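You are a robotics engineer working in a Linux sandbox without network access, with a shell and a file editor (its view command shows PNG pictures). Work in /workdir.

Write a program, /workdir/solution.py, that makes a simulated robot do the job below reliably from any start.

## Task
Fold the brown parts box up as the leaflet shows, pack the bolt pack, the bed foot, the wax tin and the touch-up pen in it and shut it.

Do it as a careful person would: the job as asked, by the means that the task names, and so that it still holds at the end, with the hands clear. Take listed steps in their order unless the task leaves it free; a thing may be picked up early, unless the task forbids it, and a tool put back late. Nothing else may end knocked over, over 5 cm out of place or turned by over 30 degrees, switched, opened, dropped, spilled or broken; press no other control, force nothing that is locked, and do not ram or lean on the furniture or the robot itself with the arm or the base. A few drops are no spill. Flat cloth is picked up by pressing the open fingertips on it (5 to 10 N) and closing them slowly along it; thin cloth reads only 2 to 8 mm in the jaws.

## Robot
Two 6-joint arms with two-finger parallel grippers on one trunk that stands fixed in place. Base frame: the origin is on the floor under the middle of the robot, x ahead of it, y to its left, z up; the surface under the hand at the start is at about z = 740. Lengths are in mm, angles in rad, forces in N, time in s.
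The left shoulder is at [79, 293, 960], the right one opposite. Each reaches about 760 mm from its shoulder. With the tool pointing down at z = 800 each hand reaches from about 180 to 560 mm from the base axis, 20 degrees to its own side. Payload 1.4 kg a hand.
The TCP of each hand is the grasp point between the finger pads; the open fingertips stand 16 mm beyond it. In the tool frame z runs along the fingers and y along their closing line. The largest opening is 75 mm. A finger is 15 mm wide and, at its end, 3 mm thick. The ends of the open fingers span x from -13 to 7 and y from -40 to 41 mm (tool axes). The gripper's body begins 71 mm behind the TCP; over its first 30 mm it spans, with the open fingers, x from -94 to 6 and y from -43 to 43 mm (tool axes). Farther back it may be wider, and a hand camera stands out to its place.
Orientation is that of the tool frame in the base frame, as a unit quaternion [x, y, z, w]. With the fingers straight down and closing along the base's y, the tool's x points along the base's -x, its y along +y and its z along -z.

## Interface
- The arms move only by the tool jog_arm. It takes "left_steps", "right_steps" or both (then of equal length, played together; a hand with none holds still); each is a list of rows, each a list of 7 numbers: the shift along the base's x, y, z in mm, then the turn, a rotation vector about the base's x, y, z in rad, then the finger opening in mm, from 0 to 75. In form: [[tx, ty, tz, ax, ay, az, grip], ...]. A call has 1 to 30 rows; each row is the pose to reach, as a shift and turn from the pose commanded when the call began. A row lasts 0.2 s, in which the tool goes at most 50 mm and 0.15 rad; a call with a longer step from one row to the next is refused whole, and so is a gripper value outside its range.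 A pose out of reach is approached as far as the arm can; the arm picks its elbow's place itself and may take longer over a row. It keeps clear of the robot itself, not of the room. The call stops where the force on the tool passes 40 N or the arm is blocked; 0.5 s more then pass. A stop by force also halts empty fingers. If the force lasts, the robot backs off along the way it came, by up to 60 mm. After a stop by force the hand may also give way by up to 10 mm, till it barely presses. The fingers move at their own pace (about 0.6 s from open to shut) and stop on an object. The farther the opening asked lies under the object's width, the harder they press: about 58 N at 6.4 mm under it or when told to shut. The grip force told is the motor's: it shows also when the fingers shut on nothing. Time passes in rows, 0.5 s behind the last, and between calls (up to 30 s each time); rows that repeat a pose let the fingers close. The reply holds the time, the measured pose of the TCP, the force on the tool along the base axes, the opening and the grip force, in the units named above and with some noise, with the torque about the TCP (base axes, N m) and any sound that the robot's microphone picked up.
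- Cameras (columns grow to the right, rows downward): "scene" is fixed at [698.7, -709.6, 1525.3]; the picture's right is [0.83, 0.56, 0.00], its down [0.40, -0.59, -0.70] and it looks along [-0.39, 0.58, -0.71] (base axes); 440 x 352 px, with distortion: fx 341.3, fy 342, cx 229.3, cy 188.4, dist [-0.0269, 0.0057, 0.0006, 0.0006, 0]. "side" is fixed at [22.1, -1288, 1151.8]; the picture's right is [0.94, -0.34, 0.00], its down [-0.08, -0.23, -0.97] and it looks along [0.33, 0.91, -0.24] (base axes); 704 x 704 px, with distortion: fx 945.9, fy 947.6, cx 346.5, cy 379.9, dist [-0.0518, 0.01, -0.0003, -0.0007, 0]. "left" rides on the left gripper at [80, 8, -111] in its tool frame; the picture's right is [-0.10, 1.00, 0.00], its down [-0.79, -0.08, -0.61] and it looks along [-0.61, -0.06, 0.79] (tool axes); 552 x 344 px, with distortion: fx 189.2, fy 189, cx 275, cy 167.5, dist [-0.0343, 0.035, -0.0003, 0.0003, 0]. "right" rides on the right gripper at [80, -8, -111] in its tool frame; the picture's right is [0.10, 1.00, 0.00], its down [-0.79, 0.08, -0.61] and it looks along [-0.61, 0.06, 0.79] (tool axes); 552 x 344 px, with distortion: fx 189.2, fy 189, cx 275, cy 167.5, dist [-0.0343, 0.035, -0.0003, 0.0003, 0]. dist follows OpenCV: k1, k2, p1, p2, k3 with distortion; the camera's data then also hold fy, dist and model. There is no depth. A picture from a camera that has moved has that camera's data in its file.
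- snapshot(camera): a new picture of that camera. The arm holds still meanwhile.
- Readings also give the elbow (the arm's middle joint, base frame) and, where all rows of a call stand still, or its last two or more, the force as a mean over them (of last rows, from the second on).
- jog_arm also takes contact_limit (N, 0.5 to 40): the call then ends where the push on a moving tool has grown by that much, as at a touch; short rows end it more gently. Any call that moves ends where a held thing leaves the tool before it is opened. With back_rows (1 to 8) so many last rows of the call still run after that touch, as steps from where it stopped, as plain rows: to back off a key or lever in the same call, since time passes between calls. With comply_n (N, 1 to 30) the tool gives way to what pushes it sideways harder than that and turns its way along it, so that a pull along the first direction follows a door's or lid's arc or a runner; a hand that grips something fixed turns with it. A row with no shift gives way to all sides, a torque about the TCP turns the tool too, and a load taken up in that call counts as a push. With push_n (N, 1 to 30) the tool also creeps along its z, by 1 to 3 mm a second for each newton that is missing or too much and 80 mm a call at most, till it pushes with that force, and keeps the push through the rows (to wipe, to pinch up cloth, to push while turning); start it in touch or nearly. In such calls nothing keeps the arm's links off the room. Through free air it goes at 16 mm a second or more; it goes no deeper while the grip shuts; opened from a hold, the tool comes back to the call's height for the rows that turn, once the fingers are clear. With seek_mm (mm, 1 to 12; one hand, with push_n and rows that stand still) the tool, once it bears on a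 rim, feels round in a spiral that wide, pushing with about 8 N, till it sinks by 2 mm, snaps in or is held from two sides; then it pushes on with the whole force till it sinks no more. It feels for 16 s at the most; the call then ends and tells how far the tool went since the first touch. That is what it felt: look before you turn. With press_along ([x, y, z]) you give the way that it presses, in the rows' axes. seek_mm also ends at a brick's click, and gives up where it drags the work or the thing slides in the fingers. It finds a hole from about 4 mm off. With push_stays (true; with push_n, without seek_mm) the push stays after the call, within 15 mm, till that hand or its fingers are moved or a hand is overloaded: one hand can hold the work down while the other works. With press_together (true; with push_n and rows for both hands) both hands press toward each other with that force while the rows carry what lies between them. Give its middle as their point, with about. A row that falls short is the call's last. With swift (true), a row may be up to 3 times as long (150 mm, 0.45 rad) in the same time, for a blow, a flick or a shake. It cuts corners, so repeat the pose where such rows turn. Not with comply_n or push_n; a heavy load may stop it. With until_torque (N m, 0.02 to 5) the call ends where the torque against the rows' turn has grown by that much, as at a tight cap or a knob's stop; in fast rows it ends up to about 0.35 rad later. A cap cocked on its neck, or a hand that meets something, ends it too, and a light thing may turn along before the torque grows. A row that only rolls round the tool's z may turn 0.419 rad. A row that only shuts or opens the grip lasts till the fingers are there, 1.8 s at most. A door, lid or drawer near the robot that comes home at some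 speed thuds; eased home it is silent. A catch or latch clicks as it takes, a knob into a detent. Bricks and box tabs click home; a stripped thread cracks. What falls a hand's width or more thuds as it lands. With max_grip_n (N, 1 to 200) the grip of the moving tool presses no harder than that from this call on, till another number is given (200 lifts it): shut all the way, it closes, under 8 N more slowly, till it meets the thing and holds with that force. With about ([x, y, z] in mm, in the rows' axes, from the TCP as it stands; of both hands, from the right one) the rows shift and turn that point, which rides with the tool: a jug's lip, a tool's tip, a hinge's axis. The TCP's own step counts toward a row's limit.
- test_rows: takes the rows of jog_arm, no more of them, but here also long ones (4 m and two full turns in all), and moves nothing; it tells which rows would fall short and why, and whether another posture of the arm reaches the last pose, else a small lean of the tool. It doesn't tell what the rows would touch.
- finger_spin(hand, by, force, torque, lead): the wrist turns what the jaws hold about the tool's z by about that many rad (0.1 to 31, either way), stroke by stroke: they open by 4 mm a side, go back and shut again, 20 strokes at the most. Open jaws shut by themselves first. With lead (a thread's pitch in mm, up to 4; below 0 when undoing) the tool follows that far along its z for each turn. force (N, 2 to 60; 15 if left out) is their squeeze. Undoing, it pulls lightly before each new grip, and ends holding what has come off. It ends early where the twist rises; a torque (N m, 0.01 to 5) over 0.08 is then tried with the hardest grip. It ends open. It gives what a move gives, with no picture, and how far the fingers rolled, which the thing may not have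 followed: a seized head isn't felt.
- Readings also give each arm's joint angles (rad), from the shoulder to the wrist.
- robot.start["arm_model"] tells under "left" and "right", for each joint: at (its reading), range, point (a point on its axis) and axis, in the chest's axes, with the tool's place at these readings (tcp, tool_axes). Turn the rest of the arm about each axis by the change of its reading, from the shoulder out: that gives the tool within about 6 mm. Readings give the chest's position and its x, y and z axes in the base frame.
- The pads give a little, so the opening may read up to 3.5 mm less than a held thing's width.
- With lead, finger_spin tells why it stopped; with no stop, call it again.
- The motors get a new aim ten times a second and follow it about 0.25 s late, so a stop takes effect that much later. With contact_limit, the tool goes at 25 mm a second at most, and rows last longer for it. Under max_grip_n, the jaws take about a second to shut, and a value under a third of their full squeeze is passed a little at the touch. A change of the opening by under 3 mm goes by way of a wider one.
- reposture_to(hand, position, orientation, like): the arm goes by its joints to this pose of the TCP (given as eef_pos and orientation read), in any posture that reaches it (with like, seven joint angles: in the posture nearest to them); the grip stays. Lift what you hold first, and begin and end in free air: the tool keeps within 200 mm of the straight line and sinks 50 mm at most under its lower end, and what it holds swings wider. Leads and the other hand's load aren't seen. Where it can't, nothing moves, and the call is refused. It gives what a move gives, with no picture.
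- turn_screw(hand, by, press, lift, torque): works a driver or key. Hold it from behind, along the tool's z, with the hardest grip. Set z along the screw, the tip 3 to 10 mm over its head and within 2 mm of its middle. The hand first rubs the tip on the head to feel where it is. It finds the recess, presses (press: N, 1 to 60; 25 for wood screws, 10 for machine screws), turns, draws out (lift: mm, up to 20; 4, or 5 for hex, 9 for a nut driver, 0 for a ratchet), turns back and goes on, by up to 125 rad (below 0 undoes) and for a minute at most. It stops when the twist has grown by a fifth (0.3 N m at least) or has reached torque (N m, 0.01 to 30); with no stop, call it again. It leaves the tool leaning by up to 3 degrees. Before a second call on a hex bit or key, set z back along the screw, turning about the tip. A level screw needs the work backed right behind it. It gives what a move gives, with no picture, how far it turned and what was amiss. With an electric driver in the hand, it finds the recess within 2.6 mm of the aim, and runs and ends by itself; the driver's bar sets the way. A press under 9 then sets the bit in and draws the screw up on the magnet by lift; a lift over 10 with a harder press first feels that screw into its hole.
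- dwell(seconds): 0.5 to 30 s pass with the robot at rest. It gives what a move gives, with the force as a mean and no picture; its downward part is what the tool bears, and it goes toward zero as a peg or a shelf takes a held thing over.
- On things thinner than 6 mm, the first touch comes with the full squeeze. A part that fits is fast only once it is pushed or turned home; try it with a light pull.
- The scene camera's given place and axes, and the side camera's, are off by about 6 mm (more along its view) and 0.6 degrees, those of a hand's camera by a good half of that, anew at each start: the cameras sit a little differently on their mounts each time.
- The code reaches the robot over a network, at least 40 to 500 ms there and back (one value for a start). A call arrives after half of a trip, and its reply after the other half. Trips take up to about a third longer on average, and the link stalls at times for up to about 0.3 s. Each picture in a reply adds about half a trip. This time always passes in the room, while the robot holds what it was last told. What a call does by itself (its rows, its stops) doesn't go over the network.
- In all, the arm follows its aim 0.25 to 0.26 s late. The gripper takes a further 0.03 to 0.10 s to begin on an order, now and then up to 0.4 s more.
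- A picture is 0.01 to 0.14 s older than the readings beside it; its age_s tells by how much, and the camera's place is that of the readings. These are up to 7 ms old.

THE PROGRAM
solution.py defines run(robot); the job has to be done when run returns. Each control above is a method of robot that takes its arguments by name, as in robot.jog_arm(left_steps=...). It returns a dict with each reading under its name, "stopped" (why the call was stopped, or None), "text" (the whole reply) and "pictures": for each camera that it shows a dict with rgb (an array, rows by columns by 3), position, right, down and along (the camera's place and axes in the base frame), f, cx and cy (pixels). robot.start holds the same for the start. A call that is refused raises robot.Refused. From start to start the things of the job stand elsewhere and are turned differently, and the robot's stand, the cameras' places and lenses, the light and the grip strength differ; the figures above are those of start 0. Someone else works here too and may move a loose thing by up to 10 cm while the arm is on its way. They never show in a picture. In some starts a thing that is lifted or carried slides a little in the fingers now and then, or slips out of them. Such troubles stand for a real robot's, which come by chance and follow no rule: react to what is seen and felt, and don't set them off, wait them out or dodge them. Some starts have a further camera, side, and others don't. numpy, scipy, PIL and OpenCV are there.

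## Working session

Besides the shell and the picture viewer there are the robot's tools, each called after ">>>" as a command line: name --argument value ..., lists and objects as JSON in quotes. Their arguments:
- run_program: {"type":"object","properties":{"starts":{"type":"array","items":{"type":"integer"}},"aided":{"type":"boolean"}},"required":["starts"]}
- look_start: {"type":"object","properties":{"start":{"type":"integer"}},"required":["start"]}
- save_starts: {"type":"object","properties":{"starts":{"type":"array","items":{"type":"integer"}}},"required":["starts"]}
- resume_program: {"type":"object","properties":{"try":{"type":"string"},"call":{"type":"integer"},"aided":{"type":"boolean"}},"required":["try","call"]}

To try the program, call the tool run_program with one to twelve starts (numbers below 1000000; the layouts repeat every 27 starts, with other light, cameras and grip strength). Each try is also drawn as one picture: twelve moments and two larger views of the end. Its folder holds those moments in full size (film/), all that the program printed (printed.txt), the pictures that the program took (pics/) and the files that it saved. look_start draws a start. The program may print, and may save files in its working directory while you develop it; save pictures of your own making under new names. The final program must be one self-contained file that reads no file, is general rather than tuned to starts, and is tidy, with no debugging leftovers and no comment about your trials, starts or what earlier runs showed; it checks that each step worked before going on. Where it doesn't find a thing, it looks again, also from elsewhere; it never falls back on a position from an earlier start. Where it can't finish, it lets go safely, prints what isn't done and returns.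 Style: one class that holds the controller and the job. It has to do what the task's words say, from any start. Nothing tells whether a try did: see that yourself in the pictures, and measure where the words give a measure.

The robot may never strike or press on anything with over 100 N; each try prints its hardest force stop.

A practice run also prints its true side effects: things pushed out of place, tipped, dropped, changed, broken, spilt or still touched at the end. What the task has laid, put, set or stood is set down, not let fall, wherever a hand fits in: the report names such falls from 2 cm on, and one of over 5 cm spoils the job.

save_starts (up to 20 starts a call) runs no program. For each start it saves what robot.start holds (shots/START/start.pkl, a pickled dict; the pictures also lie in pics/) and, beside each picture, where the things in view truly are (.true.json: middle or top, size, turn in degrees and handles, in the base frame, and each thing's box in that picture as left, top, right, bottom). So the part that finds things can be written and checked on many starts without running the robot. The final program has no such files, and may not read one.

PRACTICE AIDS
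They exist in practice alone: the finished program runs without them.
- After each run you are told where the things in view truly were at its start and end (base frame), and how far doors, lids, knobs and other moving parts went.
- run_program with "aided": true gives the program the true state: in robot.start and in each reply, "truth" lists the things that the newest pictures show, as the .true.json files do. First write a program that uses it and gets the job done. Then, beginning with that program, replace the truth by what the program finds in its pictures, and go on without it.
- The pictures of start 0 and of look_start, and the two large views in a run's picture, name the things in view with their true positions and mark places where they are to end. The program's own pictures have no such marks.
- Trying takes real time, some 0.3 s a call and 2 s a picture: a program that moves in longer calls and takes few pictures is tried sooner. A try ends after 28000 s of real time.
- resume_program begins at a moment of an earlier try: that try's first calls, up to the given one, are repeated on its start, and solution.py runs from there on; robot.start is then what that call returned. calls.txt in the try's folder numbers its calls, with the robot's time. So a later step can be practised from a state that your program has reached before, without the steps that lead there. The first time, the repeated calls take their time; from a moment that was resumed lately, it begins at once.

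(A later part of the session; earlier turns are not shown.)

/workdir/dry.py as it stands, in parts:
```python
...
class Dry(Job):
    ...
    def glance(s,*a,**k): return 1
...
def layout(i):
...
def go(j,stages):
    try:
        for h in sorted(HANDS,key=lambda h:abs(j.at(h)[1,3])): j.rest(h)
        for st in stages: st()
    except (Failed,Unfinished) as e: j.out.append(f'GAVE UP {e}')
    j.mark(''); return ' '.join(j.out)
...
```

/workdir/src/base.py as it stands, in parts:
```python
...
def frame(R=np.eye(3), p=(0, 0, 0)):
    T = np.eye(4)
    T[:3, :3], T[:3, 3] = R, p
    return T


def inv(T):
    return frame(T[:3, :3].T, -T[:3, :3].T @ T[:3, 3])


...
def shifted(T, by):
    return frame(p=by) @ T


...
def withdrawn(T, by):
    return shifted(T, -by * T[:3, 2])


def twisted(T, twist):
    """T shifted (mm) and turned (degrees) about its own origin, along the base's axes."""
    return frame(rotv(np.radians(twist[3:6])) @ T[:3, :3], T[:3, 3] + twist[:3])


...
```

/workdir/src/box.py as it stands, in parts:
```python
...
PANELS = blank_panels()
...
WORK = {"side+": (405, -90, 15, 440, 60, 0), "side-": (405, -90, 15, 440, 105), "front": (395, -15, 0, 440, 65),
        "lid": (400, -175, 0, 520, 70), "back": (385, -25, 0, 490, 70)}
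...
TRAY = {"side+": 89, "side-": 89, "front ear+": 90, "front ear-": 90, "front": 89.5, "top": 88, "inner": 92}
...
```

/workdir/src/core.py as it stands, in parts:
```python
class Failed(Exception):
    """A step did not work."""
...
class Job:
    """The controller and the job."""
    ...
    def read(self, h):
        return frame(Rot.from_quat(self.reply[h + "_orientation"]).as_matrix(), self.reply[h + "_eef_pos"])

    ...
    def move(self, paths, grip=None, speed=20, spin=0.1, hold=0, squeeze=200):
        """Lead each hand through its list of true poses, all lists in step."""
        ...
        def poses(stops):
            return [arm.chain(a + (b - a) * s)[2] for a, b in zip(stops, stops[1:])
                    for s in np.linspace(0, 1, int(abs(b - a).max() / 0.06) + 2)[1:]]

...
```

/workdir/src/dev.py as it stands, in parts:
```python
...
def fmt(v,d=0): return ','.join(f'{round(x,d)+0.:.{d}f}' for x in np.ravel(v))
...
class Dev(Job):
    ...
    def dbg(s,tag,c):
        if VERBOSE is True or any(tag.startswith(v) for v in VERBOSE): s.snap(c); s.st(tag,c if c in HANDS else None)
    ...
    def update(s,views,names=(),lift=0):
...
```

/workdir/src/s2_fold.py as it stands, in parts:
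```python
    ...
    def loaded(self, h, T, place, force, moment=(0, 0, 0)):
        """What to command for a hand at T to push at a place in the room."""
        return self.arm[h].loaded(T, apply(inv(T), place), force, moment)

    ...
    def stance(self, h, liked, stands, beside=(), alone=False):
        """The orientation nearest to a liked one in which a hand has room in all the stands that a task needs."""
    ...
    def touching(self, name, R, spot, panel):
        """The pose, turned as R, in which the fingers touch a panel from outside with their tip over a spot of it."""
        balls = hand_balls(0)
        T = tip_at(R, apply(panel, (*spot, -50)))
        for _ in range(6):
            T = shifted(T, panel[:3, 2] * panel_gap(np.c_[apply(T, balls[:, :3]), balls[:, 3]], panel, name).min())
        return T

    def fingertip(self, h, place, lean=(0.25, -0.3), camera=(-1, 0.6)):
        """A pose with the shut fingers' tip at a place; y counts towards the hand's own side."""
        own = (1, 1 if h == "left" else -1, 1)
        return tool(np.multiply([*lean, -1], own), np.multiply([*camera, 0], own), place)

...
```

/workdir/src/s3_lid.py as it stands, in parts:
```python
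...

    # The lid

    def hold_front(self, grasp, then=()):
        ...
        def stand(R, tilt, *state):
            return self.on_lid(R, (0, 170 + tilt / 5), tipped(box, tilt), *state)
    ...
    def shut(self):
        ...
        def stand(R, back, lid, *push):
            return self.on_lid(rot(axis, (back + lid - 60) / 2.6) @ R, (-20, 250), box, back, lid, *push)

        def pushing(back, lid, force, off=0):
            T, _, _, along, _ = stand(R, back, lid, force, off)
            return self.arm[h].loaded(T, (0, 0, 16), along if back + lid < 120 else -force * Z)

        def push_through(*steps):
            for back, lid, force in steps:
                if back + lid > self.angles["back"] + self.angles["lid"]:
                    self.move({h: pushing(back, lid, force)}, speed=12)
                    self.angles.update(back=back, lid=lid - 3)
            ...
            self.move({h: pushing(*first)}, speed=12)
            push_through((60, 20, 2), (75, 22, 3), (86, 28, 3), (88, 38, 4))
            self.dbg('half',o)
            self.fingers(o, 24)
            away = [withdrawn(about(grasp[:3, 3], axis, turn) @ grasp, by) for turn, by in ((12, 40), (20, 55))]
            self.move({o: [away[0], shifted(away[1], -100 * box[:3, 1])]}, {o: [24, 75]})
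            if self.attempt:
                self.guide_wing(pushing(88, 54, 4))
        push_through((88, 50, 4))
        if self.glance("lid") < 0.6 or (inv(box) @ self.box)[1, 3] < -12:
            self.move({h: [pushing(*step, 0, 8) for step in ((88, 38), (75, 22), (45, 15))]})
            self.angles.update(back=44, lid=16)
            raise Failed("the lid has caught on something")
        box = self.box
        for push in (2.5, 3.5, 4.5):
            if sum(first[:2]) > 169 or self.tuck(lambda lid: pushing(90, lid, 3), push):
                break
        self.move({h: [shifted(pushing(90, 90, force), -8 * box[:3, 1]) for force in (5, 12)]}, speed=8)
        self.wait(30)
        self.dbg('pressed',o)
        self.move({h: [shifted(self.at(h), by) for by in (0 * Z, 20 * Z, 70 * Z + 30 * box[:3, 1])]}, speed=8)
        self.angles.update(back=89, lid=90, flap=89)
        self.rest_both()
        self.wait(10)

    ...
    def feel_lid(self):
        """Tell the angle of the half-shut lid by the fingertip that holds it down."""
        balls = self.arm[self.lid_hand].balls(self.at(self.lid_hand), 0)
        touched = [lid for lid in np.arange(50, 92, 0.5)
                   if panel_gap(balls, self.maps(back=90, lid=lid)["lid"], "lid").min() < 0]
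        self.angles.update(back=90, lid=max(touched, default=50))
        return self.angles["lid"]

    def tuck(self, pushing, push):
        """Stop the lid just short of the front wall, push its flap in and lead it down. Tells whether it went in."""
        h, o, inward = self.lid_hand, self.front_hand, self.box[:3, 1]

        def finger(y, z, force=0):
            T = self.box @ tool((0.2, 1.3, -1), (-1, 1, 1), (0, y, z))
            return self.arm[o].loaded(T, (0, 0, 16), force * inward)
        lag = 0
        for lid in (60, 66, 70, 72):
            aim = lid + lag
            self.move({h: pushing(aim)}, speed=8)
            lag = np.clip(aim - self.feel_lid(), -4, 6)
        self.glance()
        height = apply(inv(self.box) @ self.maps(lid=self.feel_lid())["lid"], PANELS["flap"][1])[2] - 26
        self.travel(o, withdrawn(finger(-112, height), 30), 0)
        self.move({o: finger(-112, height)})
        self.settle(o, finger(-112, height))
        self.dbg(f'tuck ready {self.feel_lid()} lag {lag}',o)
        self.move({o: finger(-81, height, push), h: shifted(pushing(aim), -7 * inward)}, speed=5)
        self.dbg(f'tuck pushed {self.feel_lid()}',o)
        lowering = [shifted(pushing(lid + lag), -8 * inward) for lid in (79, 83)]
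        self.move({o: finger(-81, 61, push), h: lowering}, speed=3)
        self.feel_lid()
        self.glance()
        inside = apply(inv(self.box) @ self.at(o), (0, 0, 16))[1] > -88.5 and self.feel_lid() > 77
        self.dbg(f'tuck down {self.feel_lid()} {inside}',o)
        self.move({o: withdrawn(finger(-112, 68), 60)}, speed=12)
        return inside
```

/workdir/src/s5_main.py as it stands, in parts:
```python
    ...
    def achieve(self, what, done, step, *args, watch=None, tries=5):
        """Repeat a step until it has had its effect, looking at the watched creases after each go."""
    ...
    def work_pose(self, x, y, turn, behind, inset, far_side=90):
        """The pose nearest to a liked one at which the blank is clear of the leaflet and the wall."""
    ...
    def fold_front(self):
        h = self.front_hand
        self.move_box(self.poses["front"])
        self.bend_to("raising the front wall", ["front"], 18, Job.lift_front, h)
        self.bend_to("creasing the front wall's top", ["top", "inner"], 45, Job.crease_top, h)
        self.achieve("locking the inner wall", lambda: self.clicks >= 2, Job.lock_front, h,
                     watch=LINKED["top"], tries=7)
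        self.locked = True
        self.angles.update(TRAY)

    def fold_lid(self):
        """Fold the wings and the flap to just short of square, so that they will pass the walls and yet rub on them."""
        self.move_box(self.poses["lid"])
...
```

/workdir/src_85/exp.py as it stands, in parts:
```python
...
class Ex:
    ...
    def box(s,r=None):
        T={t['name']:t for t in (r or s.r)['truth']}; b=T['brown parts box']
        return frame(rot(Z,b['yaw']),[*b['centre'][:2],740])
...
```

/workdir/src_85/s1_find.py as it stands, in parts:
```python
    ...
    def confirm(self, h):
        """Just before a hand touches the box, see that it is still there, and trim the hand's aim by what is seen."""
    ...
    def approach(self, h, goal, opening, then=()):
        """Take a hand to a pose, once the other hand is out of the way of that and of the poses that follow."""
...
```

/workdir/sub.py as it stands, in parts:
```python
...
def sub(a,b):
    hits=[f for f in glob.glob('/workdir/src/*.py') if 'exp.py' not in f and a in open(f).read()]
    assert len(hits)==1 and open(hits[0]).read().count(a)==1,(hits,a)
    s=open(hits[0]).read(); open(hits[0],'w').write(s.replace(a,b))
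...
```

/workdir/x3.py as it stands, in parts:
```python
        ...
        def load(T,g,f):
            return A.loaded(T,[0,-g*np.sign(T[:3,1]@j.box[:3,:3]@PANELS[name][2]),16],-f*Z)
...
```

```bash
cd /workdir; cat > t50.py <<'E'
import glob,re,pickle,sys
K=['right side','right back ear','left side','left back ear']
print(K)
for d in sorted(sum((glob.glob(f'runs/{r}') for r in sys.argv[1:]),[])):
    L=open(d+'/log.txt').read()
    E={int(re.search(r'== %s.* M(\d+)'%t,L)[1]):t for t in ('raising the front','folding the wing\+','folding the wing-','folding the flap','raising the back','packing','shutting')}
    f=open(d+'/log.pkl','rb'); T={}; o=[]
    while True:
        try: e=pickle.load(f)
        except EOFError: break
        for t in e['r'].get('truth') or []: T[t['name'][16:]]=t.get('now')
        if e['n']-4 in E: o.append(f"{T[K[0]]:.1f} {T[K[1]]:.0f} {T[K[2]]:.1f} {T[K[3]]:.0f}")
    print(d[5:].replace('_start','.'),' | '.join(o))
E
python3 t50.py '087_*' '085_*' 2>&1 | tail -23; grep -h "turned l" runs/087*/log.txt | cut -c1-120; grep -h "^ear back ear+" runs/08[57]*/log.txt | cut -c1-70
```

```text
['right side', 'right back ear', 'left side', 'left back ear']
085.143 77.9 77 85.1 90 | 90.0 76 88.8 89 | 90.0 76 88.7 89 | 89.9 76 88.7 89 | 89.9 76 88.7 89 | 89.9 85 88.9 90 | 88.8 85 88.9 90
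085.144 87.3 86 88.1 89 | 88.8 86 88.8 89 | 88.8 85 88.7 89 | 88.7 85 88.7 89 | 88.7 85 88.7 88 | 88.7 86 88.8 90 | 88.7 86 88.8 89
085.145 84.5 82 85.6 90 | 90.7 82 88.8 89 | 90.6 82 88.8 89 | 90.6 82 88.8 89 | 90.5 81 88.8 89 | 90.5 85 88.9 90 | 88.9 85 88.8 90
085.146 84.7 83 88.0 89 | 90.0 82 89.6 89 | 89.9 82 89.6 89 | 89.8 82 89.5 89 | 89.8 82 89.4 89 | 89.8 85 89.4 90 | 88.9 85 89.4 90
085.149 85.1 83 88.3 89 | 91.3 83 90.1 89 | 91.3 82 90.0 89 | 91.2 82 90.0 88 | 91.1 82 89.9 88 | 91.1 86 89.9 89 | 89.3 85 89.8 89
085.151 88.3 88 87.4 90 | 90.4 88 88.8 89 | 90.3 88 88.8 89 | 90.2 88 88.7 89 | 90.1 88 88.7 89 | 90.1 89 88.9 90 | 90.1 89 88.8 90
085.153 83.7 82 87.5 89 | 90.0 82 89.6 89 | 90.0 81 89.6 89 | 89.9 81 89.5 89 | 89.9 81 89.4 88 | 89.9 85 89.4 90 | 88.9 84 89.3 90
085.156 85.6 83 87.6 89 | 90.8 83 89.5 89 | 90.6 83 89.4 89 | 90.5 83 89.3 89 | 90.4 82 89.3 89 | 90.4 86 89.2 90 | 89.3 85 89.2 90
085.158 81.4 80 88.1 89 | 88.8 80 88.8 89 | 88.8 80 88.8 89 | 88.8 80 88.8 89 | 88.8 79 88.8 89 | 88.8 85 88.9 90 | 88.8 85 88.9 90
085.159 81.1 80 87.4 89 | 90.6 79 89.4 89 | 90.5 79 89.4 89 | 90.5 79 89.3 89 | 90.4 78 89.3 89 | 90.4 85 89.2 90 | 88.8 84 89.2 90
085.160 82.6 81 87.8 89 | 90.5 81 89.6 89 | 90.5 81 89.6 89 | 90.4 81 89.4 89 | 90.3 80 89.4 89 | 90.3 85 89.3 90 | 88.7 84 89.3 90
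085.161 87.9 89 81.5 80 | 88.9 88 90.8 79 | 88.8 88 90.8 79 | 88.8 88 90.7 79 | 88.8 88 90.7 79 | 88.9 89 90.7 85 | 88.8 89 88.8 84
087.235 86.5 91 87.5 90 | 90.9 90 88.8 89 | 90.9 90 88.7 89 | 90.8 90 88.7 89 | 90.8 90 88.7 89 | 90.8 90 88.8 90 | 90.7 90 88.8 90
087.236 87.1 91 88.0 89 | 90.4 91 89.6 89 | 90.4 91 89.6 88 | 90.3 91 89.5 88 | 90.2 90 89.4 88 | 90.2 90 89.4 89 | 90.1 90 89.3 89
087.238 86.1 91 88.0 90 | 90.8 91 90.1 89 | 90.8 91 90.0 89 | 90.7 91 89.9 89 | 90.6 90 89.9 89 | 90.4 90 89.8 90 | 90.4 90 89.8 90
087.243 85.2 90 87.8 88 | 89.9 90 89.0 88 | 89.9 90 88.9 88 | 89.8 90 88.9 88 | 89.8 90 88.8 88 | 89.8 90 88.9 89 | 89.7 90 88.9 89
087.247 86.6 91 87.1 89 | 90.9 91 89.4 89 | 90.9 91 89.4 88 | 90.8 91 89.3 88 | 90.7 90 89.2 88 | 90.7 91 89.2 89 | 90.7 90 89.1 89
087.248 86.2 92 87.7 88 | 90.8 92 89.3 88 | 90.7 92 89.3 88 | 90.7 92 89.2 88 | 90.6 92 89.1 88 | 90.6 91 89.1 90 | 90.6 91 89.1 90
087.250 86.2 92 86.2 89 | 90.7 91 88.8 89 | 90.6 91 88.7 89 | 90.5 91 88.8 88 | 90.5 91 88.8 88 | 90.5 91 88.9 90 | 90.1 91 88.8 90
087.256 84.8 91 87.5 89 | 91.3 91 88.7 89 | 91.3 90 88.7 89 | 91.2 90 88.7 89 | 91.1 90 88.7 88 | 91.1 90 88.8 90 | 91.0 90 88.8 89
087.258 85.6 91 87.6 89 | 90.2 90 90.2 88 | 90.2 90 90.2 88 | 90.1 90 90.1 88 | 90.1 90 90.0 88 | 90.1 90 90.0 89 | 90.0 90 90.0 89
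087.260 85.5 91 87.7 89 | 91.3 91 88.8 88 | 91.2 90 88.8 88 | 91.2 90 88.7 88 | 91.1 90 88.7 88 | 91.1 90 88.8 89 | 91.0 90 88.8 89
341 turned l tip 74,71,27 g 2.3/58 | dB 3,-1,-1,0 be+=142 be-=-10 fe-=82
358 turned l tip 79,70,25 g 2.2/57 | dB 2,1,-1,0 be+=151
377 turned l tip -78,68,26 g 2.4/58 | dB 1,1,-1,0 be+=91 be-=150
300 turned l tip 66,73,28 g 2.6/51 | dB -6,-3,-1,4 back=0 be+=135 fe-=82 s+=83
317 turned l tip 82,67,27 g 2.3/51 | dB 0,1,0,0 be+=153 be-=-12 s+=88
333 turned l tip -77,63,30 g 2.4/51 | dB -1,2,0,0 be+=91 be-=150 s-=88
352 turned l tip 63,75,28 g 2.4/60 | dB -3,-5,-1,4 be+=135 fe-=81 s+=82
368 turned l tip 80,68,27 g 2.1/60 | dB 2,0,0,0 be+=152 be-=-13 s+=88
384 turned l tip -78,67,30 g 2.2/60 | dB 1,1,0,0 be+=91 be-=150
278 turned l tip 67,74,29 g 2.6/58 | dB -2,-1,-1,3 back=0 be+=136 be-=-11 fe-=82 s+=84
295 turned l tip 78,69,26 g 2.3/58 | dB 0,2,-1,0 be+=151 s+=87
311 turned l tip -78,67,31 g 2.1/58 | dB 0,3,-1,0 be+=90 be-=150 s+=85
331 turned l tip 59,79,27 g 3.0/56 | dB -11,-9,0,6 back=0 be+=132 fe-=82 s+=80
348 turned l tip 79,67,26 g 2.1/56 | dB -3,-2,0,0 be+=153 be-=-10 s+=89
364 turned l tip -66,103,28 g 2.1/56 | dB -3,-1,-1,0 be+=91 be-=76
391 turned l tip -77,66,27 g 2.1/56 | dB -2,0,-1,-1 be-=150 s+=87 s-=87
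357 turned l tip 76,70,25 g 2.3/56 | dB 10,-2,-1,-1 be+=144 be-=-11 fe-=82
372 turned l tip 81,66,27 g 2.1/56 | dB 8,-1,-1,-1 be+=154
387 turned l tip -77,64,32 g 1.9/55 | dB 9,-1,-1,-1 be+=92 be-=150
344 turned l tip 70,73,28 g 2.5/52 | dB 0,-1,-1,2 back=0 be+=138 be-=-6 fe-=81 s+=85
360 turned l tip 80,67,27 g 2.0/52 | dB 2,2,-1,0 be+=154 s+=88
379 turned l tip -75,66,29 g 2.1/52 | dB 2,2,-1,0 be+=92 be-=150 s+=86
384 turned l tip 65,74,26 g 3.2/52 | dB 1,-4,-1,4 be+=136 be-=-11 fe-=82 s+=83
402 turned l tip 80,68,26 g 1.9/51 | dB 5,1,-1,0 be+=152 s+=87
418 turned l tip -78,66,29 g 2.0/51 | dB 6,2,-1,0 be+=91 be-=150 s+=85 s-=89
430 turned l tip 56,78,26 g 2.8/52 | dB -14,-9,-1,7 back=0 be+=131 fe-=82 s+=80
448 turned l tip 80,68,22 g 2.1/51 | dB -5,-2,-1,0 be+=152 be-=-15 s+=88
467 turned l tip -77,65,30 g 2.0/52 | dB -4,-1,-1,0 be+=91 be-=149 s+=86
345 turned l tip 73,69,27 g 2.4/55 | dB -2,-1,0,0 be+=142 be-=-11 fe-=82 s+=86
361 turned l tip 78,70,25 g 1.9/55 | dB -3,1,0,0 be+=152
377 turned l tip -77,67,28 g 2.2/55 | dB -4,1,0,0 be+=91 be-=150
ear back ear+ (1, -10, -19.870809518695037, 148.75807440508157)
ear back ear+ (1, -10, -19.015002499277884, 148.81156234379512)
ear back ear+ (1, -10, -19.462065980839668, 148.78362087619752)
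ear back ear+ (1, -10, 1.801663042892594, 150.11260394018078)
ear back ear+ (1, -10, -19.420419720640275, 148.78622376745997)
ear back ear+ (1, -10, 1.9939407861292526, 150.12462129913308)
ear back ear+ (1, -10, -16.873182187615843, 148.945426113274)
ear back ear+ (1, -10, -17.30067854230816, 148.91870759110574)
ear back ear+ (1, -10, -17.695684042769845, 148.8940197473269)
ear back ear+ (1, -10, -17.290450238789564, 148.91934686007565)
ear back ear+ (1, -10, 1.5390251003456275, 150.0961890687716)
ear back ear+ (1, -10, -18.003929023384295, 148.87475443603847)
ear back ear+ (1, -10, 2.055011405297936, 150.12843821283113)
ear back ear+ (1, -20, 84.32710663692438, 155.27044416480777)
ear back ear+ (1, -10, -16.84244143737365, 148.94734741016416)
ear back ear+ (1, -20, 82.34966793011169, 155.14685424563197)
ear back ear+ (1, -10, -14.811416609212475, 149.07428646192423)
ear back ear+ (1, -20, 80.95522936240877, 155.05970183515055)
ear back ear+ (1, -10, -17.349345468147014, 148.9156659082408)
ear back ear+ (1, -20, 81.61697692360661, 155.10106105772542)
ear back ear+ (1, -10, -16.127890762338033, 148.99200682735386)
ear back ear+ (1, -20, 79.36728935489097, 154.9604555846807)
ear back ear+ (1, -10, 1.7187788118138254, 150.10742367573837)
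ear back ear+ (1, -20, 87.24680130863575, 155.45292508178972)
ear back ear+ (1, -10, -17.81628693215668, 148.8864820667402)
ear back ear+ (1, -20, 86.12530659413473, 155.3828316621334)
ear back ear+ (1, -10, 1.2139642614485329, 150.07587276634052)
ear back ear+ (1, -20, 82.47957984368075, 155.15497374023005)
ear back ear+ (1, -10, -15.847502875157804, 149.00953107030264)
ear back ear+ (1, -20, 80.94076083009884, 155.05879755188118)
ear back ear+ (1, -10, 2.2846429672069544, 150.14279018545042)
ear back ear+ (1, -20, 85.27909535305524, 155.32994345956595)
```

```bash
cd /workdir
sed -n '17,66p;233,338p' src/s2_fold.py; sed -n '155,301p' src/core.py
```

```text
    def loaded(self, h, T, place, force, moment=(0, 0, 0)):
        """What to command for a hand at T to push at a place in the room."""
        return self.arm[h].loaded(T, apply(inv(T), place), force, moment)

    def crease(self, name, along=0):
        """A point of a panel's crease, the axis that folds it and the way in which it lies when flat."""
        parent, point, way, _ = PANELS[name]
        T = self.maps()[parent]
        return apply(T, point + along * np.cross(way, Z)), np.cross(T[:3, :3] @ way, T[:3, 2]), T[:3, :3] @ way

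    def margin(self, h, T, opening, maps, force, touched=(), other=None):
        """The least margin of an arm that stands at a pose and pushes with a force, only its fingers near the card."""
        arm = self.arm[h]
        reach = 200 * (arm.solve(T)[1] - 0.07)
        if reach < 0:
            return reach - 100
        balls, pressed = arm.balls(T, opening), arm.loaded(T, (0, 0, 16), force)
        bulk, aimed = balls[balls[:, 3] > 5], arm.balls(pressed, opening)
        margins = [reach, 200 * (arm.solve(pressed)[1] - 0.06), lowest(bulk) - 5,
                   self.clearance(bulk), stand_gap(aimed) - 4]
        if other is not None:
            margins += [gap(balls, other[0]) - 20, gap(aimed, other[1]) - 30]
        if min(margins) >= 0:
            touched = WALL if "front" in touched else touched
            margins += [panel_gap(bulk, maps[name], name).min() - 7 for name in PANELS if name not in touched]
        return min(margins)

    def workable(self, *stand):
        return self.margin(*stand) >= 0

    def stance(self, h, liked, stands, beside=(), alone=False):
        """The orientation nearest to a liked one in which a hand has room in all the stands that a task needs."""
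        o = other_hand(h)
        poses = [[*beside] + [now] * (not alone) for now in (self.at(o), self.aim[o])]
        other = [np.vstack([self.arm[o].balls(T, self.opening(o)) for T in some]) for some in poses if some] or None
        best = (-np.inf, None)
        for turn in TURNS:
            R, cost, least = rot(X, turn[0]) @ rot(Y, turn[1]) @ liked @ rot(Z, turn[2]), turn[3] / 6, 15
            if least - cost < best[0]:
                break
            for stand in stands(R):
                least = min(least, self.margin(h, *stand, other))
                if least < 0 or least - cost < best[0]:
                    break
            else:
                best = least - cost, R
        if best[1] is None:
            raise Cramped(f"the {h} hand has no room")
        self.pr('stance',h,f'{best[0]:.0f}','z',fmt(best[1][:,2],1),'cam',fmt(best[1][:,0],1))
        return best[1]
    def bend(self, name, goal=152):
        """Turn a panel far over its crease and hold it there, since it will spring back."""
        options = self.ranked(name, lambda style, roll: self.can_hold(name, style, roll, press=8), goal - 90)
        if self.angles[name] < 25:
            style, lo, hi = self.hand_over(name, options)
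        else:
            lo = min(self.angles[name] - 55, 0)
            style, hi = next((option for option in options if self.can_pinch(name, option[0], lo)), options[0])
            self.pr('bend',name,style,round(lo),round(hi))
            sweep = [self.held(name, style, roll) for roll in (lo, 20, hi)]
            self.rest(other_hand(style[0]), sweep, only_if_needed=True)
            self.pinch(name, style, lo)
        h, (point, axis, _) = style[0], self.crease(name, style[3])
        rolls = np.linspace(lo + 5, hi, 12)
        loads = np.interp(rolls, (36, 48), (1, 2.6 if "side" in name else 1))
        self.move({h: [self.loaded(h, self.held(name, style, roll), point, -3 * load * Z, load * CREASE * axis)
                       for roll, load in zip(rolls, loads)]})
        self.wait(HOLD)
        self.dbg('held',h)
        self.angles[name] = self.kept[name] = 0.66 * (hi + 76)
        self.angles.update({ear: -8 for ear in PANELS if PANELS[ear][0] == name})
        path = [self.held(name, style, roll) for roll in np.linspace(hi, max(self.angles[name] - 90, 5), 10)]
        self.move({h: path})
        self.move({h: withdrawn(path[-1], 3)}, {h: 36}, hold=1)
        self.move({h: withdrawn(path[-1], 50)})

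    def pin(self, h, spot, lean=(0, -0.5), camera=(-1, 0), press=PRESS, beside=(), make_way=True):
        """Hold the box down with a fingertip."""
        place, maps = apply(self.box, (*spot, 5)), self.maps()
        if make_way:
            self.rest(other_hand(h), [self.fingertip(h, place, lean, camera)], only_if_needed=True)
        R = self.stance(h, self.fingertip(h, place, lean, camera)[:3, :3], lambda R: [
            (tip_at(R, place), 0, maps, -press * Z, ()), (withdrawn(tip_at(R, place), 70), 0, maps, -Z, ())], beside)
        T = tip_at(R, place)
        self.travel(h, withdrawn(T, 70), 0)
        self.confirm(h)
        self.move({h: shifted(T, 7 * Z)})
        self.settle(h, shifted(T, 7 * Z))
        self.move({h: [self.arm[h].loaded(shifted(T, -3 * Z), (0, 0, 16), -force * Z)
                       for force in np.linspace(0, press - 2, 5)]}, speed=12)

    def unpin(self, h):
        T = self.at(h)
        self.move({h: [T, withdrawn(T, 80)]})

    def touching(self, name, R, spot, panel):
        """The pose, turned as R, in which the fingers touch a panel from outside with their tip over a spot of it."""
        balls = hand_balls(0)
        T = tip_at(R, apply(panel, (*spot, -50)))
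        for _ in range(6):
            T = shifted(T, panel[:3, 2] * panel_gap(np.c_[apply(T, balls[:, :3]), balls[:, 3]], panel, name).min())
        return T

    def fingertip(self, h, place, lean=(0.25, -0.3), camera=(-1, 0.6)):
        """A pose with the shut fingers' tip at a place; y counts towards the hand's own side."""
        own = (1, 1 if h == "left" else -1, 1)
        return tool(np.multiply([*lean, -1], own), np.multiply([*camera, 0], own), place)

    def slide(self, goal):
        """Push the box over the table with a fingertip of each hand pressed on it.

        The fingers' friction hardly turns it on the spot: so it goes by a detour, and the finger that has farther
        to go presses harder.
        """
        turns, spots, creep = {}, {}, twist_to(self.box, goal)
        there, goal = goal, twisted(goal, 0.08 * creep + np.clip(creep, -2.5, 2.5))
        detour = np.clip(4 * abs(creep[5]) - abs(creep[1]) / 2, 0, 25) * goal[:3, 1]
        via = max((shifted(blend(self.box, goal, 0.5), by) for by in (detour, -detour)), key=self.box_clearance)

        def riding(box, h, R, back):
            return box @ inv(via) @ withdrawn(tip_at(R, apply(via, spots[h])), back)

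        def tips(box, back=0):
            return {h: riding(box, h, R, back) for h, R in turns.items()}

        def pressed(a, b, share):
            ways = {h: np.linalg.norm(apply(goal, spot) - apply(self.box, spot)) + 1 for h, spot in spots.items()}
            poses = tips(blend(a, b, share))
            for h, spot in spots.items():
                drag, press = apply(b, spot) - apply(a, spot), 3 + 10 * ways[h] / sum(ways.values())
                force = press * (0.38 * drag / (np.linalg.norm(drag) + 3) - Z)
                poses[h] = self.arm[h].loaded(poses[h], (0, 0, 16), force)
            return poses
        for h, y in ((self.front_hand, -40 if self.angles["front"] < 20 else -10), (self.lid_hand, 220)):
            spare = min(apply(box, (0, y, 0))[0] for box in (self.box, goal)) - self.edge
            spots[h] = (np.clip(25 - spare, 0, 50), y, 4)
            self.rest(other_hand(h), [self.fingertip(h, apply(self.box, spots[h]))], only_if_needed=True)
        for h in spots:
            turns[h] = self.stance(h, self.fingertip(h, Z)[:3, :3], lambda R: (
                (riding(box, h, R, back), 0, self.maps(box), -9 * Z, ())
                for box in (self.box, via, goal) for back in (0, 70)), alone=True)
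            self.travel(h, tips(self.box, 70)[h], 0)
            self.confirm(h)
        self.move(tips(self.box, 6))
        self.move(pressed(self.box, self.box, 0), speed=6)
        grips = {h: apply(inv(self.box) @ self.at(h), (0, 0, 16)) for h in spots}
        path = [pressed(*leg, share) for leg in ((self.box, via), (via, goal)) for share in np.linspace(0.2, 1, 5)]
        self.move({h: [poses[h] for poses in path] for h in spots}, speed=15)
        for _ in range(4):
            miss = {h: (apply(goal, grips[h]) - apply(self.at(h), (0, 0, 16))) * (1, 1, 0) for h in spots}
            if max(map(np.linalg.norm, miss.values())) < 4:
                break
            self.move({h: shifted(self.corrected(h, self.aim[h]), miss[h]) for h in spots}, speed=5)
        self.move({h: shifted(self.at(h), 3 * Z) for h in spots})
        self.box = there
        self.move(tips(goal, 70))
    # Moving

    def move(self, paths, grip=None, speed=20, spin=0.1, hold=0, squeeze=200):
        """Lead each hand through its list of true poses, all lists in step."""
        paths = {h: [self.corrected(h, T, -1) for T in np.reshape(paths.get(h, []), (-1, 4, 4))] or [self.aim[h]]
                 for h in HANDS}
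        grips = {h: np.atleast_1d((grip or {}).get(h, self.grip[h])) for h in paths}

        def leg(start, goal):
            ways = [np.linalg.norm(twist_to(start[h], goal[h][0]).reshape(2, 3), axis=1) for h in HANDS]
            count = int(np.max(np.array(ways) / (speed, np.degrees(spin)))) + 1
            return [{h: (self.arm[h].within_reach(blend(start[h], T, (i + 1) / count)), opening)
                     for h, (T, opening) in goal.items()} for i in range(count)]
        rows, last = [], self.aim
        for k in range(max(map(len, paths.values()))):
            goal = {h: path[min(k, len(path) - 1)] for h, path in paths.items()}
            self.grip.update({h: float(grips[h][min(k, len(grips[h]) - 1)]) for h in paths})
            rows += leg(last, {h: (goal[h], self.grip[h]) for h in HANDS})
            last = goal
        rows += rows[-1:] * hold
        while rows:
            batch = rows[:30]
            steps = {h + "_steps": [self.row(h, *row[h]) for row in batch] for h in paths}
            try:
                self.note(self.robot.jog_arm(**steps, max_grip_n=squeeze))
            except self.robot.Refused as refusal:
                raise Failed(f"a move was refused: {refusal}") from refusal
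            stopped, cut_short = self.reply["stopped"], re.search(r"row (\d+)", self.reply["text"])
            played = int(cut_short[1]) if cut_short else len(batch)
            self.aim = {h: self.read(h) if stopped else batch[:played][-1][h][0] for h in HANDS}
            if stopped or cut_short:
                self.adrift.update(HANDS)
            if stopped and "left the tool" not in self.reply["text"]:
                raise Failed("a hand met something")
            if stopped and self.carried:
                raise Failed("an item slipped from the fingers")
            rows = rows[max(played - bool(stopped), 1):]
            rows = rows and leg(self.aim, rows[0]) + rows[1:]

    def anchor(self, h):
        """Tell a hand its pose outright; a move that is cut short leaves its command not quite known."""
        T = self.aim[h]
        with suppress(self.robot.Refused):
            self.note(self.robot.reposture_to(hand=h, position=T[:3, 3].tolist(), like=self.reply[h + "_joint angles"],
                                              orientation=Rot.from_matrix(T[:3, :3]).as_quat().tolist()))
            self.adrift.discard(h)

    def row(self, h, T, grip):
        twist = twist_to(self.aim[h], T)
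        return [*map(float, twist[:3]), *map(float, np.radians(twist[3:])), grip]

    def fingers(self, h, opening):
        self.move({h: []}, {h: opening})
        return self.opening(h)

    def settle(self, h, goal, within=1.5, tries=3):
        """Work the friction's lag out of a hand that is in free air."""
        for _ in range(tries):
            miss = twist_to(self.at(h), proper(goal))
            if np.linalg.norm(miss[:3]) < within:
                break
            gain = 0.8 if np.linalg.norm(miss[:3]) < 15 else 0
            self.move({h: twisted(self.corrected(h, self.aim[h]), gain * miss)}, speed=3)

    def enter(self, h, goal, last):
        """Go to a pose along the fingers, and work the lag out before the last stretch."""
        self.move({h: withdrawn(goal, last)}, speed=12)
        self.settle(h, withdrawn(goal, last), 2.5)
        self.move({h: shifted(self.corrected(h, self.aim[h]), last * goal[:3, 2])}, speed=10)

    def leaflet_gap(self, balls):
        beyond = abs(apply(inv(self.leaflet), balls[:, :3]) - (0, 149, -50)) - (210, 149, 50)
        return np.min(box_distance(beyond) - balls[:, 3]) - 18

    def clearance(self, balls, but=None):
        """How much farther than they need to be some spheres are from all that must not be touched."""
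        rooms = [stand_gap(balls) - 8, self.wall - 35 - np.max(balls[:, 1] + balls[:, 3])]
        if self.leaflet is not None:
            rooms.append(self.leaflet_gap(balls))
        low = balls[balls[:, 2] - balls[:, 3] < TABLE + 50]
        if len(low):
            rooms += [gap(low, item_balls(name, T)) for name, T in self.items.items() if name != but]
        return min(rooms)

    def box_clearance(self, box):
        return self.clearance(np.c_[placed(self.maps(box), RIM_PANEL, RIM), np.zeros(len(RIM))])

    def room(self, h, T, opening, maps, other):
        """How much more clearance than it needs a hand's arm has at a pose, with what it carries."""
        reach = self.arm[h].solve(T)[1]
        if reach < 0.05:
            return 300 * (reach - 0.05)
        balls = self.arm[h].balls(T, opening)
        if h in self.carried:
            balls = np.vstack([balls, item_balls(self.carried[h][0], T @ self.carried[h][1])])
        rooms = [self.clearance(balls) - 5, lowest(balls) - 10, gap(balls, other) - 30]
        if maps:
            near = balls[balls[:, 2] - balls[:, 3] < placed(maps, RIM_PANEL, RIM)[:, 2].max() + 30]
            rooms += [panel_gap(near, maps[name], name).min() - 14 for name in PANELS if len(near)]
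        return min(rooms)

    def travel(self, h, goal, opening=None, maps=None):
        """Take a hand through free air to a pose, by a way that is clear of everything known."""
        arm, o = self.arm[h], other_hand(h)
        self.trim.pop(h, None)
        opening = self.grip[h] if opening is None else opening
        other = np.vstack([self.arm[o].balls(T, self.opening(o)) for T in (self.at(o), self.aim[o])])
        maps, wide = maps or (None if self.box is None else self.maps()), max(opening, self.opening(h))
        ends = [self.corrected(h, self.aim[h]), proper(goal)]
        (first, _), (last, reach) = (arm.solve(T) for T in ends)
        if reach < 0.005:
            raise Cramped(f"the {h} hand cannot reach far enough")
        slack = [min(0, self.room(h, T, wide, maps, other)) - 1 for T in ends]

        def poses(stops):
            return [arm.chain(a + (b - a) * s)[2] for a, b in zip(stops, stops[1:])
                    for s in np.linspace(0, 1, int(abs(b - a).max() / 0.06) + 2)[1:]]

        def clear(path):
            for T in path[len(path) // 2::4] + path:
                allowed = min([0] + [s for s, end in zip(slack, ends) if np.linalg.norm(twist_to(T, end)) < 35])
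                if self.room(h, T, wide, maps, other) < allowed:
                    return False
            return True

        def ways():
            yield []
            chance = np.random.default_rng(0)
            for size in np.linspace(30, 260, 400):
                vias, swing = [], chance.choice([0, 0, 0.5, 1])
                for share in sorted(chance.choice([0, 0.3, 0.5, 0.7, 1], chance.integers(1, 4), replace=False)):
                    T = arm.chain(first + share * (last - first) - swing * size / 300 * np.eye(6)[1])[2]
                    wander = chance.normal(size=6) * size * (0.4, 0.4, 0.3, 0.1, 0.1, 0.1) * (1 - swing / 2)
                    vias.append(arm.solve(twisted(shifted(T, (1 - swing) * size * (0.6 * Z - 0.3 * T[:3, 2])), wander)))
                if all(reach > 0.05 for _, reach in vias):
                    yield [q for q, _ in vias]
            yield from winding_way(first, last, lambda a, b: clear(poses([a, b])))
        for vias in ways():
            path = poses([first, *vias, last])
            if clear(path):
                self.move({h: path[:-1] + [goal]}, {h: opening}, speed=30 if self.carried else 45, spin=0.14)
                if h in self.adrift:
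                    self.anchor(h)
                if np.linalg.norm(twist_to(self.at(h), ends[1])) > 30:
                    raise Failed(f"the {h} hand fell short")
                return
        raise Cramped(f"the {h} hand found no clear way")
```

```bash
cd /workdir; cp -r src src_87; cat sub.py; cat x.py; cat x87.py; cat d1.py; cat dry.py | cut -c1-220
```

```text
import glob
def sub(a,b):
    hits=[f for f in glob.glob('/workdir/src/*.py') if 'exp.py' not in f and a in open(f).read()]
    assert len(hits)==1 and open(hits[0]).read().count(a)==1,(hits,a)
    s=open(hits[0]).read(); open(hits[0],'w').write(s.replace(a,b))
def put(name,text):
    """replace a method or function"""
    import re
    pad='    ' if text.startswith('    ') or not text else ''
    hits=[f for f in glob.glob('/workdir/src/*.py') if not f.endswith(('exp.py','dev.py')) and f'\n{pad}def {name}(' in open(f).read()]
    assert len(hits)==1,(hits,name)
    s=open(hits[0]).read(); a=s.index(f'\n{pad}def {name}(')+1
    m=re.search(r'\n\n+(?=%s)'%(r'    [^ \n]|[^ \n]' if pad else r'[^ \n]'),s[a:]); b=a+m.start()+1 if m else len(s)
    open(hits[0],'w').write(s[:a]+text+s[b:] if text else s[:a-1]+s[b:])
VERBOSE=('rock up','half','tuck','pressed','drawn','curled')
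VERBOSE=('rock up','half','tuck','pressed','drawn','curled','guide','turned','raised','sharp')
def weak(s):
    c=[t for t in s.robot.start['truth'] if t['name']=='brown parts box']
    return c and any(np.linalg.norm(np.array(c[0]['centre'][:2])-p)<4 for p in ((477,-34),(319,-80),(466,-21)))
_bend,_sharpen=Job.bend,Job.sharpen
def bend(s,name,goal=152): return _bend(s,name,135 if name=='wing-' and weak(s) else goal)
def sharpen(s,name):
    if not (name=='wing-' and weak(s)): _sharpen(s,name)
_bend_to=Job.bend_to
def bend_to(s,what,*a,**k):
    if not (what=='sharpening the wing-' and weak(s)): _bend_to(s,what,*a,**k)
Job.bend,Job.bend_to=bend,bend_to
from dry import *
for i in (5,6):
  for dy,dx,da in ((0,0,0),(-35,10,4),(-70,20,8)):
    j=layout(i); j.poses={n:j.work_pose(*l) for n,l in WORK.items()}; j.skip(); j.items={}; j.angles.update(back=44,lid=16); j.attempt=1; j.loud=True; sg=1 if j.front_hand=='right' else -1
    j.box=twisted(j.box,np.array([dx,dy*sg,0,0,0,da*sg])); t=time.time()
    print(i,go(j,[j.shut]),time.time()-t)
import os; os.environ['OMP_NUM_THREADS']=os.environ['OPENBLAS_NUM_THREADS']='1'
from util import *
class Fake:
    class Refused(Exception): pass
    truth={}; n=0
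    def __init__(s,st): s.start=st; s.T={h:readpose(st,h) for h in HANDS}; s.g=dict.fromkeys(HANDS,75.); s.t=0; s.thick=5; s.warn=set()
    def reply(s,text=''):
        r=dict(stopped=None,text=text,time_s=s.t); s.n+=1
        for h in HANDS: r.update({h+'_eef_pos':s.T[h][:3,3],h+'_orientation':Rot.from_matrix(s.T[h][:3,:3]).as_quat(),h+'_joint angles':0,h+'_opening':max(s.g[h],s.thick)})
        return r
    def dwell(s,seconds): s.t+=seconds; return s.reply()
    def reposture_to(s,**k): return s.reply()
    def jog_arm(s,left_steps,right_steps,**kw):
        T0=dict(s.T); s.t+=.2*len(left_steps)+.8
        for rows in zip(left_steps,right_steps):
            B=[]
            for h,r in zip(HANDS,rows):
                assert 0<=r[6]<=75
                s.T[h]=twisted(T0[h],np.r_[r[:3],np.degrees(r[3:6])]); s.g[h]=r[6]; B.append(ARM[h].balls(s.T[h],r[6]))
                if ARM[h].solve(s.T[h])[1]<0: s.warn.add('OOR'+h[0])
                if stand_gap(B[-1])<0: s.warn.add('stand'+h[0])
                if s.j.leaflet_gap(B[-1])<-15: s.warn.add('leaf'+h[0])
                if (B[-1][:,1]+B[-1][:,3]).max()>s.j.wall-10: s.warn.add('wall')
            if gap(*B)<10: s.warn.add('arms')
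        return s.reply()
class Dry(Job):
    loud=False
    def pr(s,*a):
        if s.loud: print(*a)
        if a[0] in('pry','bend','sharpen'): s.out.append(f'{a[0][0]}{ab(a[1])}:{a[2][0][0]}{a[3]:.0f}/{a[4]:.0f}'+(f't{a[6]}' if len(a)>5 else ''))
        elif a[0]=='draw': s.opt=a[2]; s.out.append(f'draw{a[1][-4:]}@{a[3]}:{fmt(a[2])}')
        elif a[0]=='ear': s.out.append(f'{ab(a[1])}:{a[2][2]:.0f}/{a[2][3]:.0f}')
        elif ':' in a[0]: s.out.append('<'+a[0]+'>'); raise Unfinished
    def mark(s,w):
        if s.robot.warn: s.out.append(f'!{s.what}:{s.robot.warn}'); s.robot.warn=set()
        s.what=w
    def dbg(s,*a): pass
    terr=observe=confirm=find_item=close_look=dbg
    def look(s,*a): return []
    trim={}; locked=False; adrift=set(); kept={}
    def glance(s,*a,**k): return 1
    def roll_over(s,h): super().roll_over(h); s.clicks+=2
    def skip(s): s.box=s.poses['back']; s.angles={n:0 if n in('base','back','lid') else 88 for n in PANELS}
    def carry(s,n,h,g,goal): s.out.append(f'{n[-4:]}>{fmt(goal[:2,3])}'); s.robot.thick=BREADTH[n]; super().carry(n,h,g,goal); s.robot.thick=5
def layout(i):
    f=f'v/lay{i}.pkl'
    if not os.path.exists(f):
        s=start(i); j=Job(Fake(s)); V=[]; T=truth(i)
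        for c in ('scene','left','right','side'):
            v=View(s['pictures'][c]); v.camera=c
            for h in HANDS: v.hide_fingers(j.mount[h],75) if h==c else v.hide_balls(j.arm[h].balls(j.at(h),75))
            V.append(v)
        j.find_bounds(V[:3]); j.leaflet=find_leaflet(V); o,R=boxframe(T); j.box=frame(R,o)*(np.sign(R[0,0]),1,1,1)
        j.items={n:frame(rot(Z,T[n]['yaw']+90*(n==PEN)),[*T[n]['centre'][:2],740]) for n in SHAPES}
        s.pop('pictures'); pickle.dump({k:v for k,v in j.__dict__.items() if k not in('robot','arm')},open(f,'wb'))
    j=Dry.__new__(Dry); j.__dict__.update(pickle.load(open(f,'rb'))); j.arm=ARM; j.robot=Fake(j.reply); j.robot.j=j; j.out=[]; j.what=''; return j
def go(j,stages):
    try:
        for h in sorted(HANDS,key=lambda h:abs(j.at(h)[1,3])): j.rest(h)
        for st in stages: st()
    except (Failed,Unfinished) as e: j.out.append(f'GAVE UP {e}')
    j.mark(''); return ' '.join(j.out)
if __name__=='__main__':
    for i in map(int,sys.argv[1:]):
        j=layout(i); t=time.time(); S=list(j.stages().values())[1:int(os.environ.get('STOP',99))]
        if os.environ.get('LATE'): S[1:5]=[j.skip]
        o=go(j,S); print(i,o,f't={j.robot.t:.0f} n={j.robot.n} cpu={time.time()-t:.0f}',flush=True)
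```

```bash
cd /workdir; cat > e.py <<'E'
from sub import *
sub('''    # The lid
''','''    def spread_sides(self):
        """Push the side walls apart; locking the front draws them into the way of the lid's wings."""
        walls, maps, stands = {self.front_hand: "side-", self.lid_hand: "side+"}, self.maps(), {}

        def way(name, R):
            inside = maps[name] @ frame(np.diag([1, 1, -1]), 3 * Z)
            T, outward = self.touching(name, R, 126 * PANELS[name][2][:2], inside), inside[:3, 2]
            near = shifted(T, -14 * outward)
            return [(pose, 0, maps, push * outward, ()) for pose, push in ((withdrawn(near, 50), 0), (near, 0), (T, 6))]
        for h, name in walls.items():
            R = self.stance(h, self.fingertip(h, Z, (0.15, -0.45))[:3, :3], lambda R: way(name, R),
                            [stand[0] for some in stands.values() for stand in some], alone=True)
            stands[h] = way(name, R)
        for h in walls:
            self.approach(h, stands[h][0][0], 0)
            self.confirm(h)
        self.move({h: [self.arm[h].loaded(T, (0, 0, 16), force) for T, _, _, force, _ in stands[h][1:]]
                   for h in walls}, speed=6, hold=5)
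        self.dbg('spread',h)
        self.move({h: [stand[0] for stand in stands[h][1::-1]] for h in walls}, speed=10)
        self.spread = True

    # The lid
''')
sub('''        self.locked = True
        self.angles.update(TRAY)
''','''        self.locked = True
        self.angles.update(TRAY)
        with suppress(Unfinished):
            self.achieve("spreading the sides", lambda: self.spread, Job.spread_sides, watch=["side+"], tries=3)
''')
sub('''        push_through((88, 50, 4))
        if self.glance("lid") < 0.6 or (inv(box) @ self.box)[1, 3] < -12:''','''        push_through((88, 54, 4))
        if self.glance("lid") < 0.6 or (inv(box) @ self.box)[1, 3] < -8 and self.angles["lid"] < 47:''')
sub('''        for push in (2.5, 3.5, 4.5):
            if sum(first[:2]) > 169 or self.tuck(lambda lid: pushing(90, lid, 3), push):
                break
''','''        tucks = (self.tuck(lambda lid: pushing(90, lid, 3), push) for push in (2.5, 3.5, 4.5, 4.5))
        if sum(first[:2]) < 169 and not any(tucks):
            raise Failed("the flap did not go in")
''')
sub('''        for lid in (60, 66, 70, 72):
            aim = lid + lag
            self.move({h: pushing(aim)}, speed=8)
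            lag = np.clip(aim - self.feel_lid(), -4, 6)''','''        for lid in (58, 63, 66, 68):
            aim = lid + lag
            self.move({h: pushing(aim)}, speed=8)
            lag = np.clip(aim - self.feel_lid(), -5, 6)''')
sub('''PANELS["flap"][1])[2] - 26''','''PANELS["flap"][1])[2] - 30''')
sub('''        self.move({o: withdrawn(finger(-112, 68), 60)}, speed=12)''','''        self.move({o: withdrawn(finger(-112, 68), 60), h: lowering[-1] if inside else pushing(aim)}, speed=12)''')
E
python3 e.py; grep -n "locked\|kept" src/core.py; sed -n 17,37p src/core.py; cat mk.sh
```

```text
33:        self.seen, self.kept, self.poses, self.locked = dict(self.angles), dict(self.angles), {}, False
    FLAWS = {"left": slice(0, 18), "right": slice(18, 36), "scene": slice(36, 42), "side": slice(42, 48)}

    def __init__(self, robot):
        self.robot, self.reply = robot, robot.start
        self.arm = {h: Arm(robot.start["arm_model"][h], np.array([0, 0, 960.0])) for h in HANDS}
        self.aim = {h: self.read(h) for h in HANDS}
        self.grip = dict.fromkeys(HANDS, 75.0)
        self.fixed = [camera for camera in ("scene", "side") if camera in robot.start["pictures"]]
        self.flaws, self.flaws_known = np.zeros(48), np.eye(48)
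        self.mount, self.trim, self.adrift = {}, {}, set()
        for h in HANDS:
            view = View(robot.start["pictures"][h])
            self.mount[h] = camera_mount(view, inv(self.read(h)) @ view.pose, self.opening(h))
        self.box, self.angles = None, dict.fromkeys(PANELS, 0.0)
        self.leaflet, self.edge, self.wall = None, 0, np.inf
        self.items, self.packed, self.carried, self.white = {}, [], {}, {}
        self.seen, self.kept, self.poses, self.locked = dict(self.angles), dict(self.angles), {}, False
        self.clicks = self.attempt = 0

    # Readings

#!/bin/bash
cd /workdir; cat src/base.py src/view.py src/box.py src/things.py src/core.py $(ls src/s?_*.py 2>/dev/null) src/dev.py "$@" > solution.py; python3 -m py_compile solution.py
```

```bash
cd /workdir; cat > e.py <<'E'
from sub import *
sub(''' < -8 and self.angles["lid"] < 47:''',''' < -8:''')
sub('''watch=["side+"], tries=3)''','''watch=(), tries=3)''')
sub('''        self.seen, self.kept, self.poses, self.locked = dict(self.angles), dict(self.angles), {}, False
''','''        self.seen, self.kept, self.poses = dict(self.angles), dict(self.angles), {}
        self.locked = self.spread = False
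''')
E
python3 e.py; sed -i 's/trim={}; locked=False;/trim={}; locked=spread=False;/' dry.py
cat > d2.py <<'E'
from dry import *
for i in range(27):
  for dy,dx,da in ((0,0,0),(-12,-22,4)):
    j=layout(i); j.poses={n:j.work_pose(*l) for n,l in WORK.items()}; j.box=j.poses['front']; j.items={}; j.angles.update(TRAY); j.angles.update({'back ear+':90,'back ear-':90}); j.loud=i in(5,26); sg=1 if j.front_hand=='right' else -1
    j.box=twisted(j.box,np.array([dx,dy*sg,0,0,0,da*sg])); t=time.time()
    print(i,fmt(j.box[:2,3]),go(j,[j.spread_sides,j.rest_both]),round(time.time()-t),end=' | ')
  print()
E
python3 d2.py
```

```text
0 395,-15 GAVE UP the left hand has no room 4 | 0 373,-27 GAVE UP the left hand has no room 5 | 
1 395,-15 GAVE UP the left hand has no room 4 | 1 373,-27 GAVE UP the left hand has no room 4 | 
2 395,-15 GAVE UP the left hand has no room 4 | 2 373,-27 GAVE UP the left hand has no room 4 | 
3 395,-15 GAVE UP the left hand has no room 4 | 3 373,-27 GAVE UP the left hand has no room 5 | 
4 395,-15 GAVE UP the left hand has no room 4 | 4 373,-27 GAVE UP the left hand has no room 4 | 
stance right 6 z -0.4,0.2,-0.9 cam -0.9,-0.3,0.3
5 395,-15 GAVE UP the left hand has no room 4 | stance right 5 z -0.4,0.2,-0.9 cam -0.7,-0.6,0.2
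5 373,-27 GAVE UP the left hand has no room 4 | 
6 395,15 GAVE UP the right hand has no room 4 | 6 373,27 GAVE UP the right hand has no room 4 | 
7 398,-15 GAVE UP the left hand has no room 4 | 7 376,-27 GAVE UP the left hand has no room 4 | 
8 413,-15 GAVE UP the left hand has no room 4 | 8 391,-27 GAVE UP the left hand has no room 4 | 
9 395,-15 GAVE UP the left hand has no room 4 | 9 373,-27 GAVE UP the left hand has no room 5 | 
10 408,-15 GAVE UP the left hand has no room 5 | 10 386,-27 GAVE UP the left hand has no room 5 | 
11 395,-15 GAVE UP the left hand has no room 4 | 11 373,-27 GAVE UP the left hand has no room 5 | 
12 395,-15 GAVE UP the left hand has no room 5 | 12 373,-27 GAVE UP the left hand has no room 5 | 
13 395,-15 GAVE UP the left hand has no room 4 | 13 373,-27 GAVE UP the left hand has no room 5 | 
14 395,-15 GAVE UP the left hand has no room 4 | 14 373,-27 GAVE UP the left hand has no room 4 | 
15 395,-15 GAVE UP the left hand has no room 4 | 15 373,-27 GAVE UP the left hand has no room 5 | 
16 395,-15 GAVE UP the left hand has no room 4 | 16 373,-27 GAVE UP the left hand has no room 4 | 
17 395,-15 GAVE UP the left hand has no room 4 | 17 373,-27 GAVE UP the left hand has no room 5 | 
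18 395,-15 GAVE UP the left hand has no room 4 | 18 373,-27 GAVE UP the left hand has no room 5 | 
19 395,-15 GAVE UP the left hand has no room 5 | 19 373,-27 GAVE UP the left hand has no room 5 | 
20 395,-15 GAVE UP the left hand has no room 4 | 20 373,-27 GAVE UP the left hand has no room 5 | 
21 395,-15 GAVE UP the left hand has no room 4 | 21 373,-27 GAVE UP the left hand has no room 4 | 
22 395,-15 GAVE UP the left hand has no room 4 | 22 373,-27 GAVE UP the left hand has no room 5 | 
23 395,-15 GAVE UP the left hand has no room 4 | 23 373,-27 GAVE UP the left hand has no room 5 | 
24 395,-15 GAVE UP the left hand has no room 4 | 24 373,-27 GAVE UP the left hand has no room 5 | 
25 395,-15 GAVE UP the left hand has no room 4 | 25 373,-27 GAVE UP the left hand has no room 4 | 
stance left 6 z -0.4,-0.2,-0.9 cam -0.9,0.3,0.3
26 395,15 GAVE UP the right hand has no room 4 | stance left 5 z -0.4,-0.2,-0.9 cam -0.7,0.6,0.2
26 373,27 GAVE UP the right hand has no room 5 | 
```

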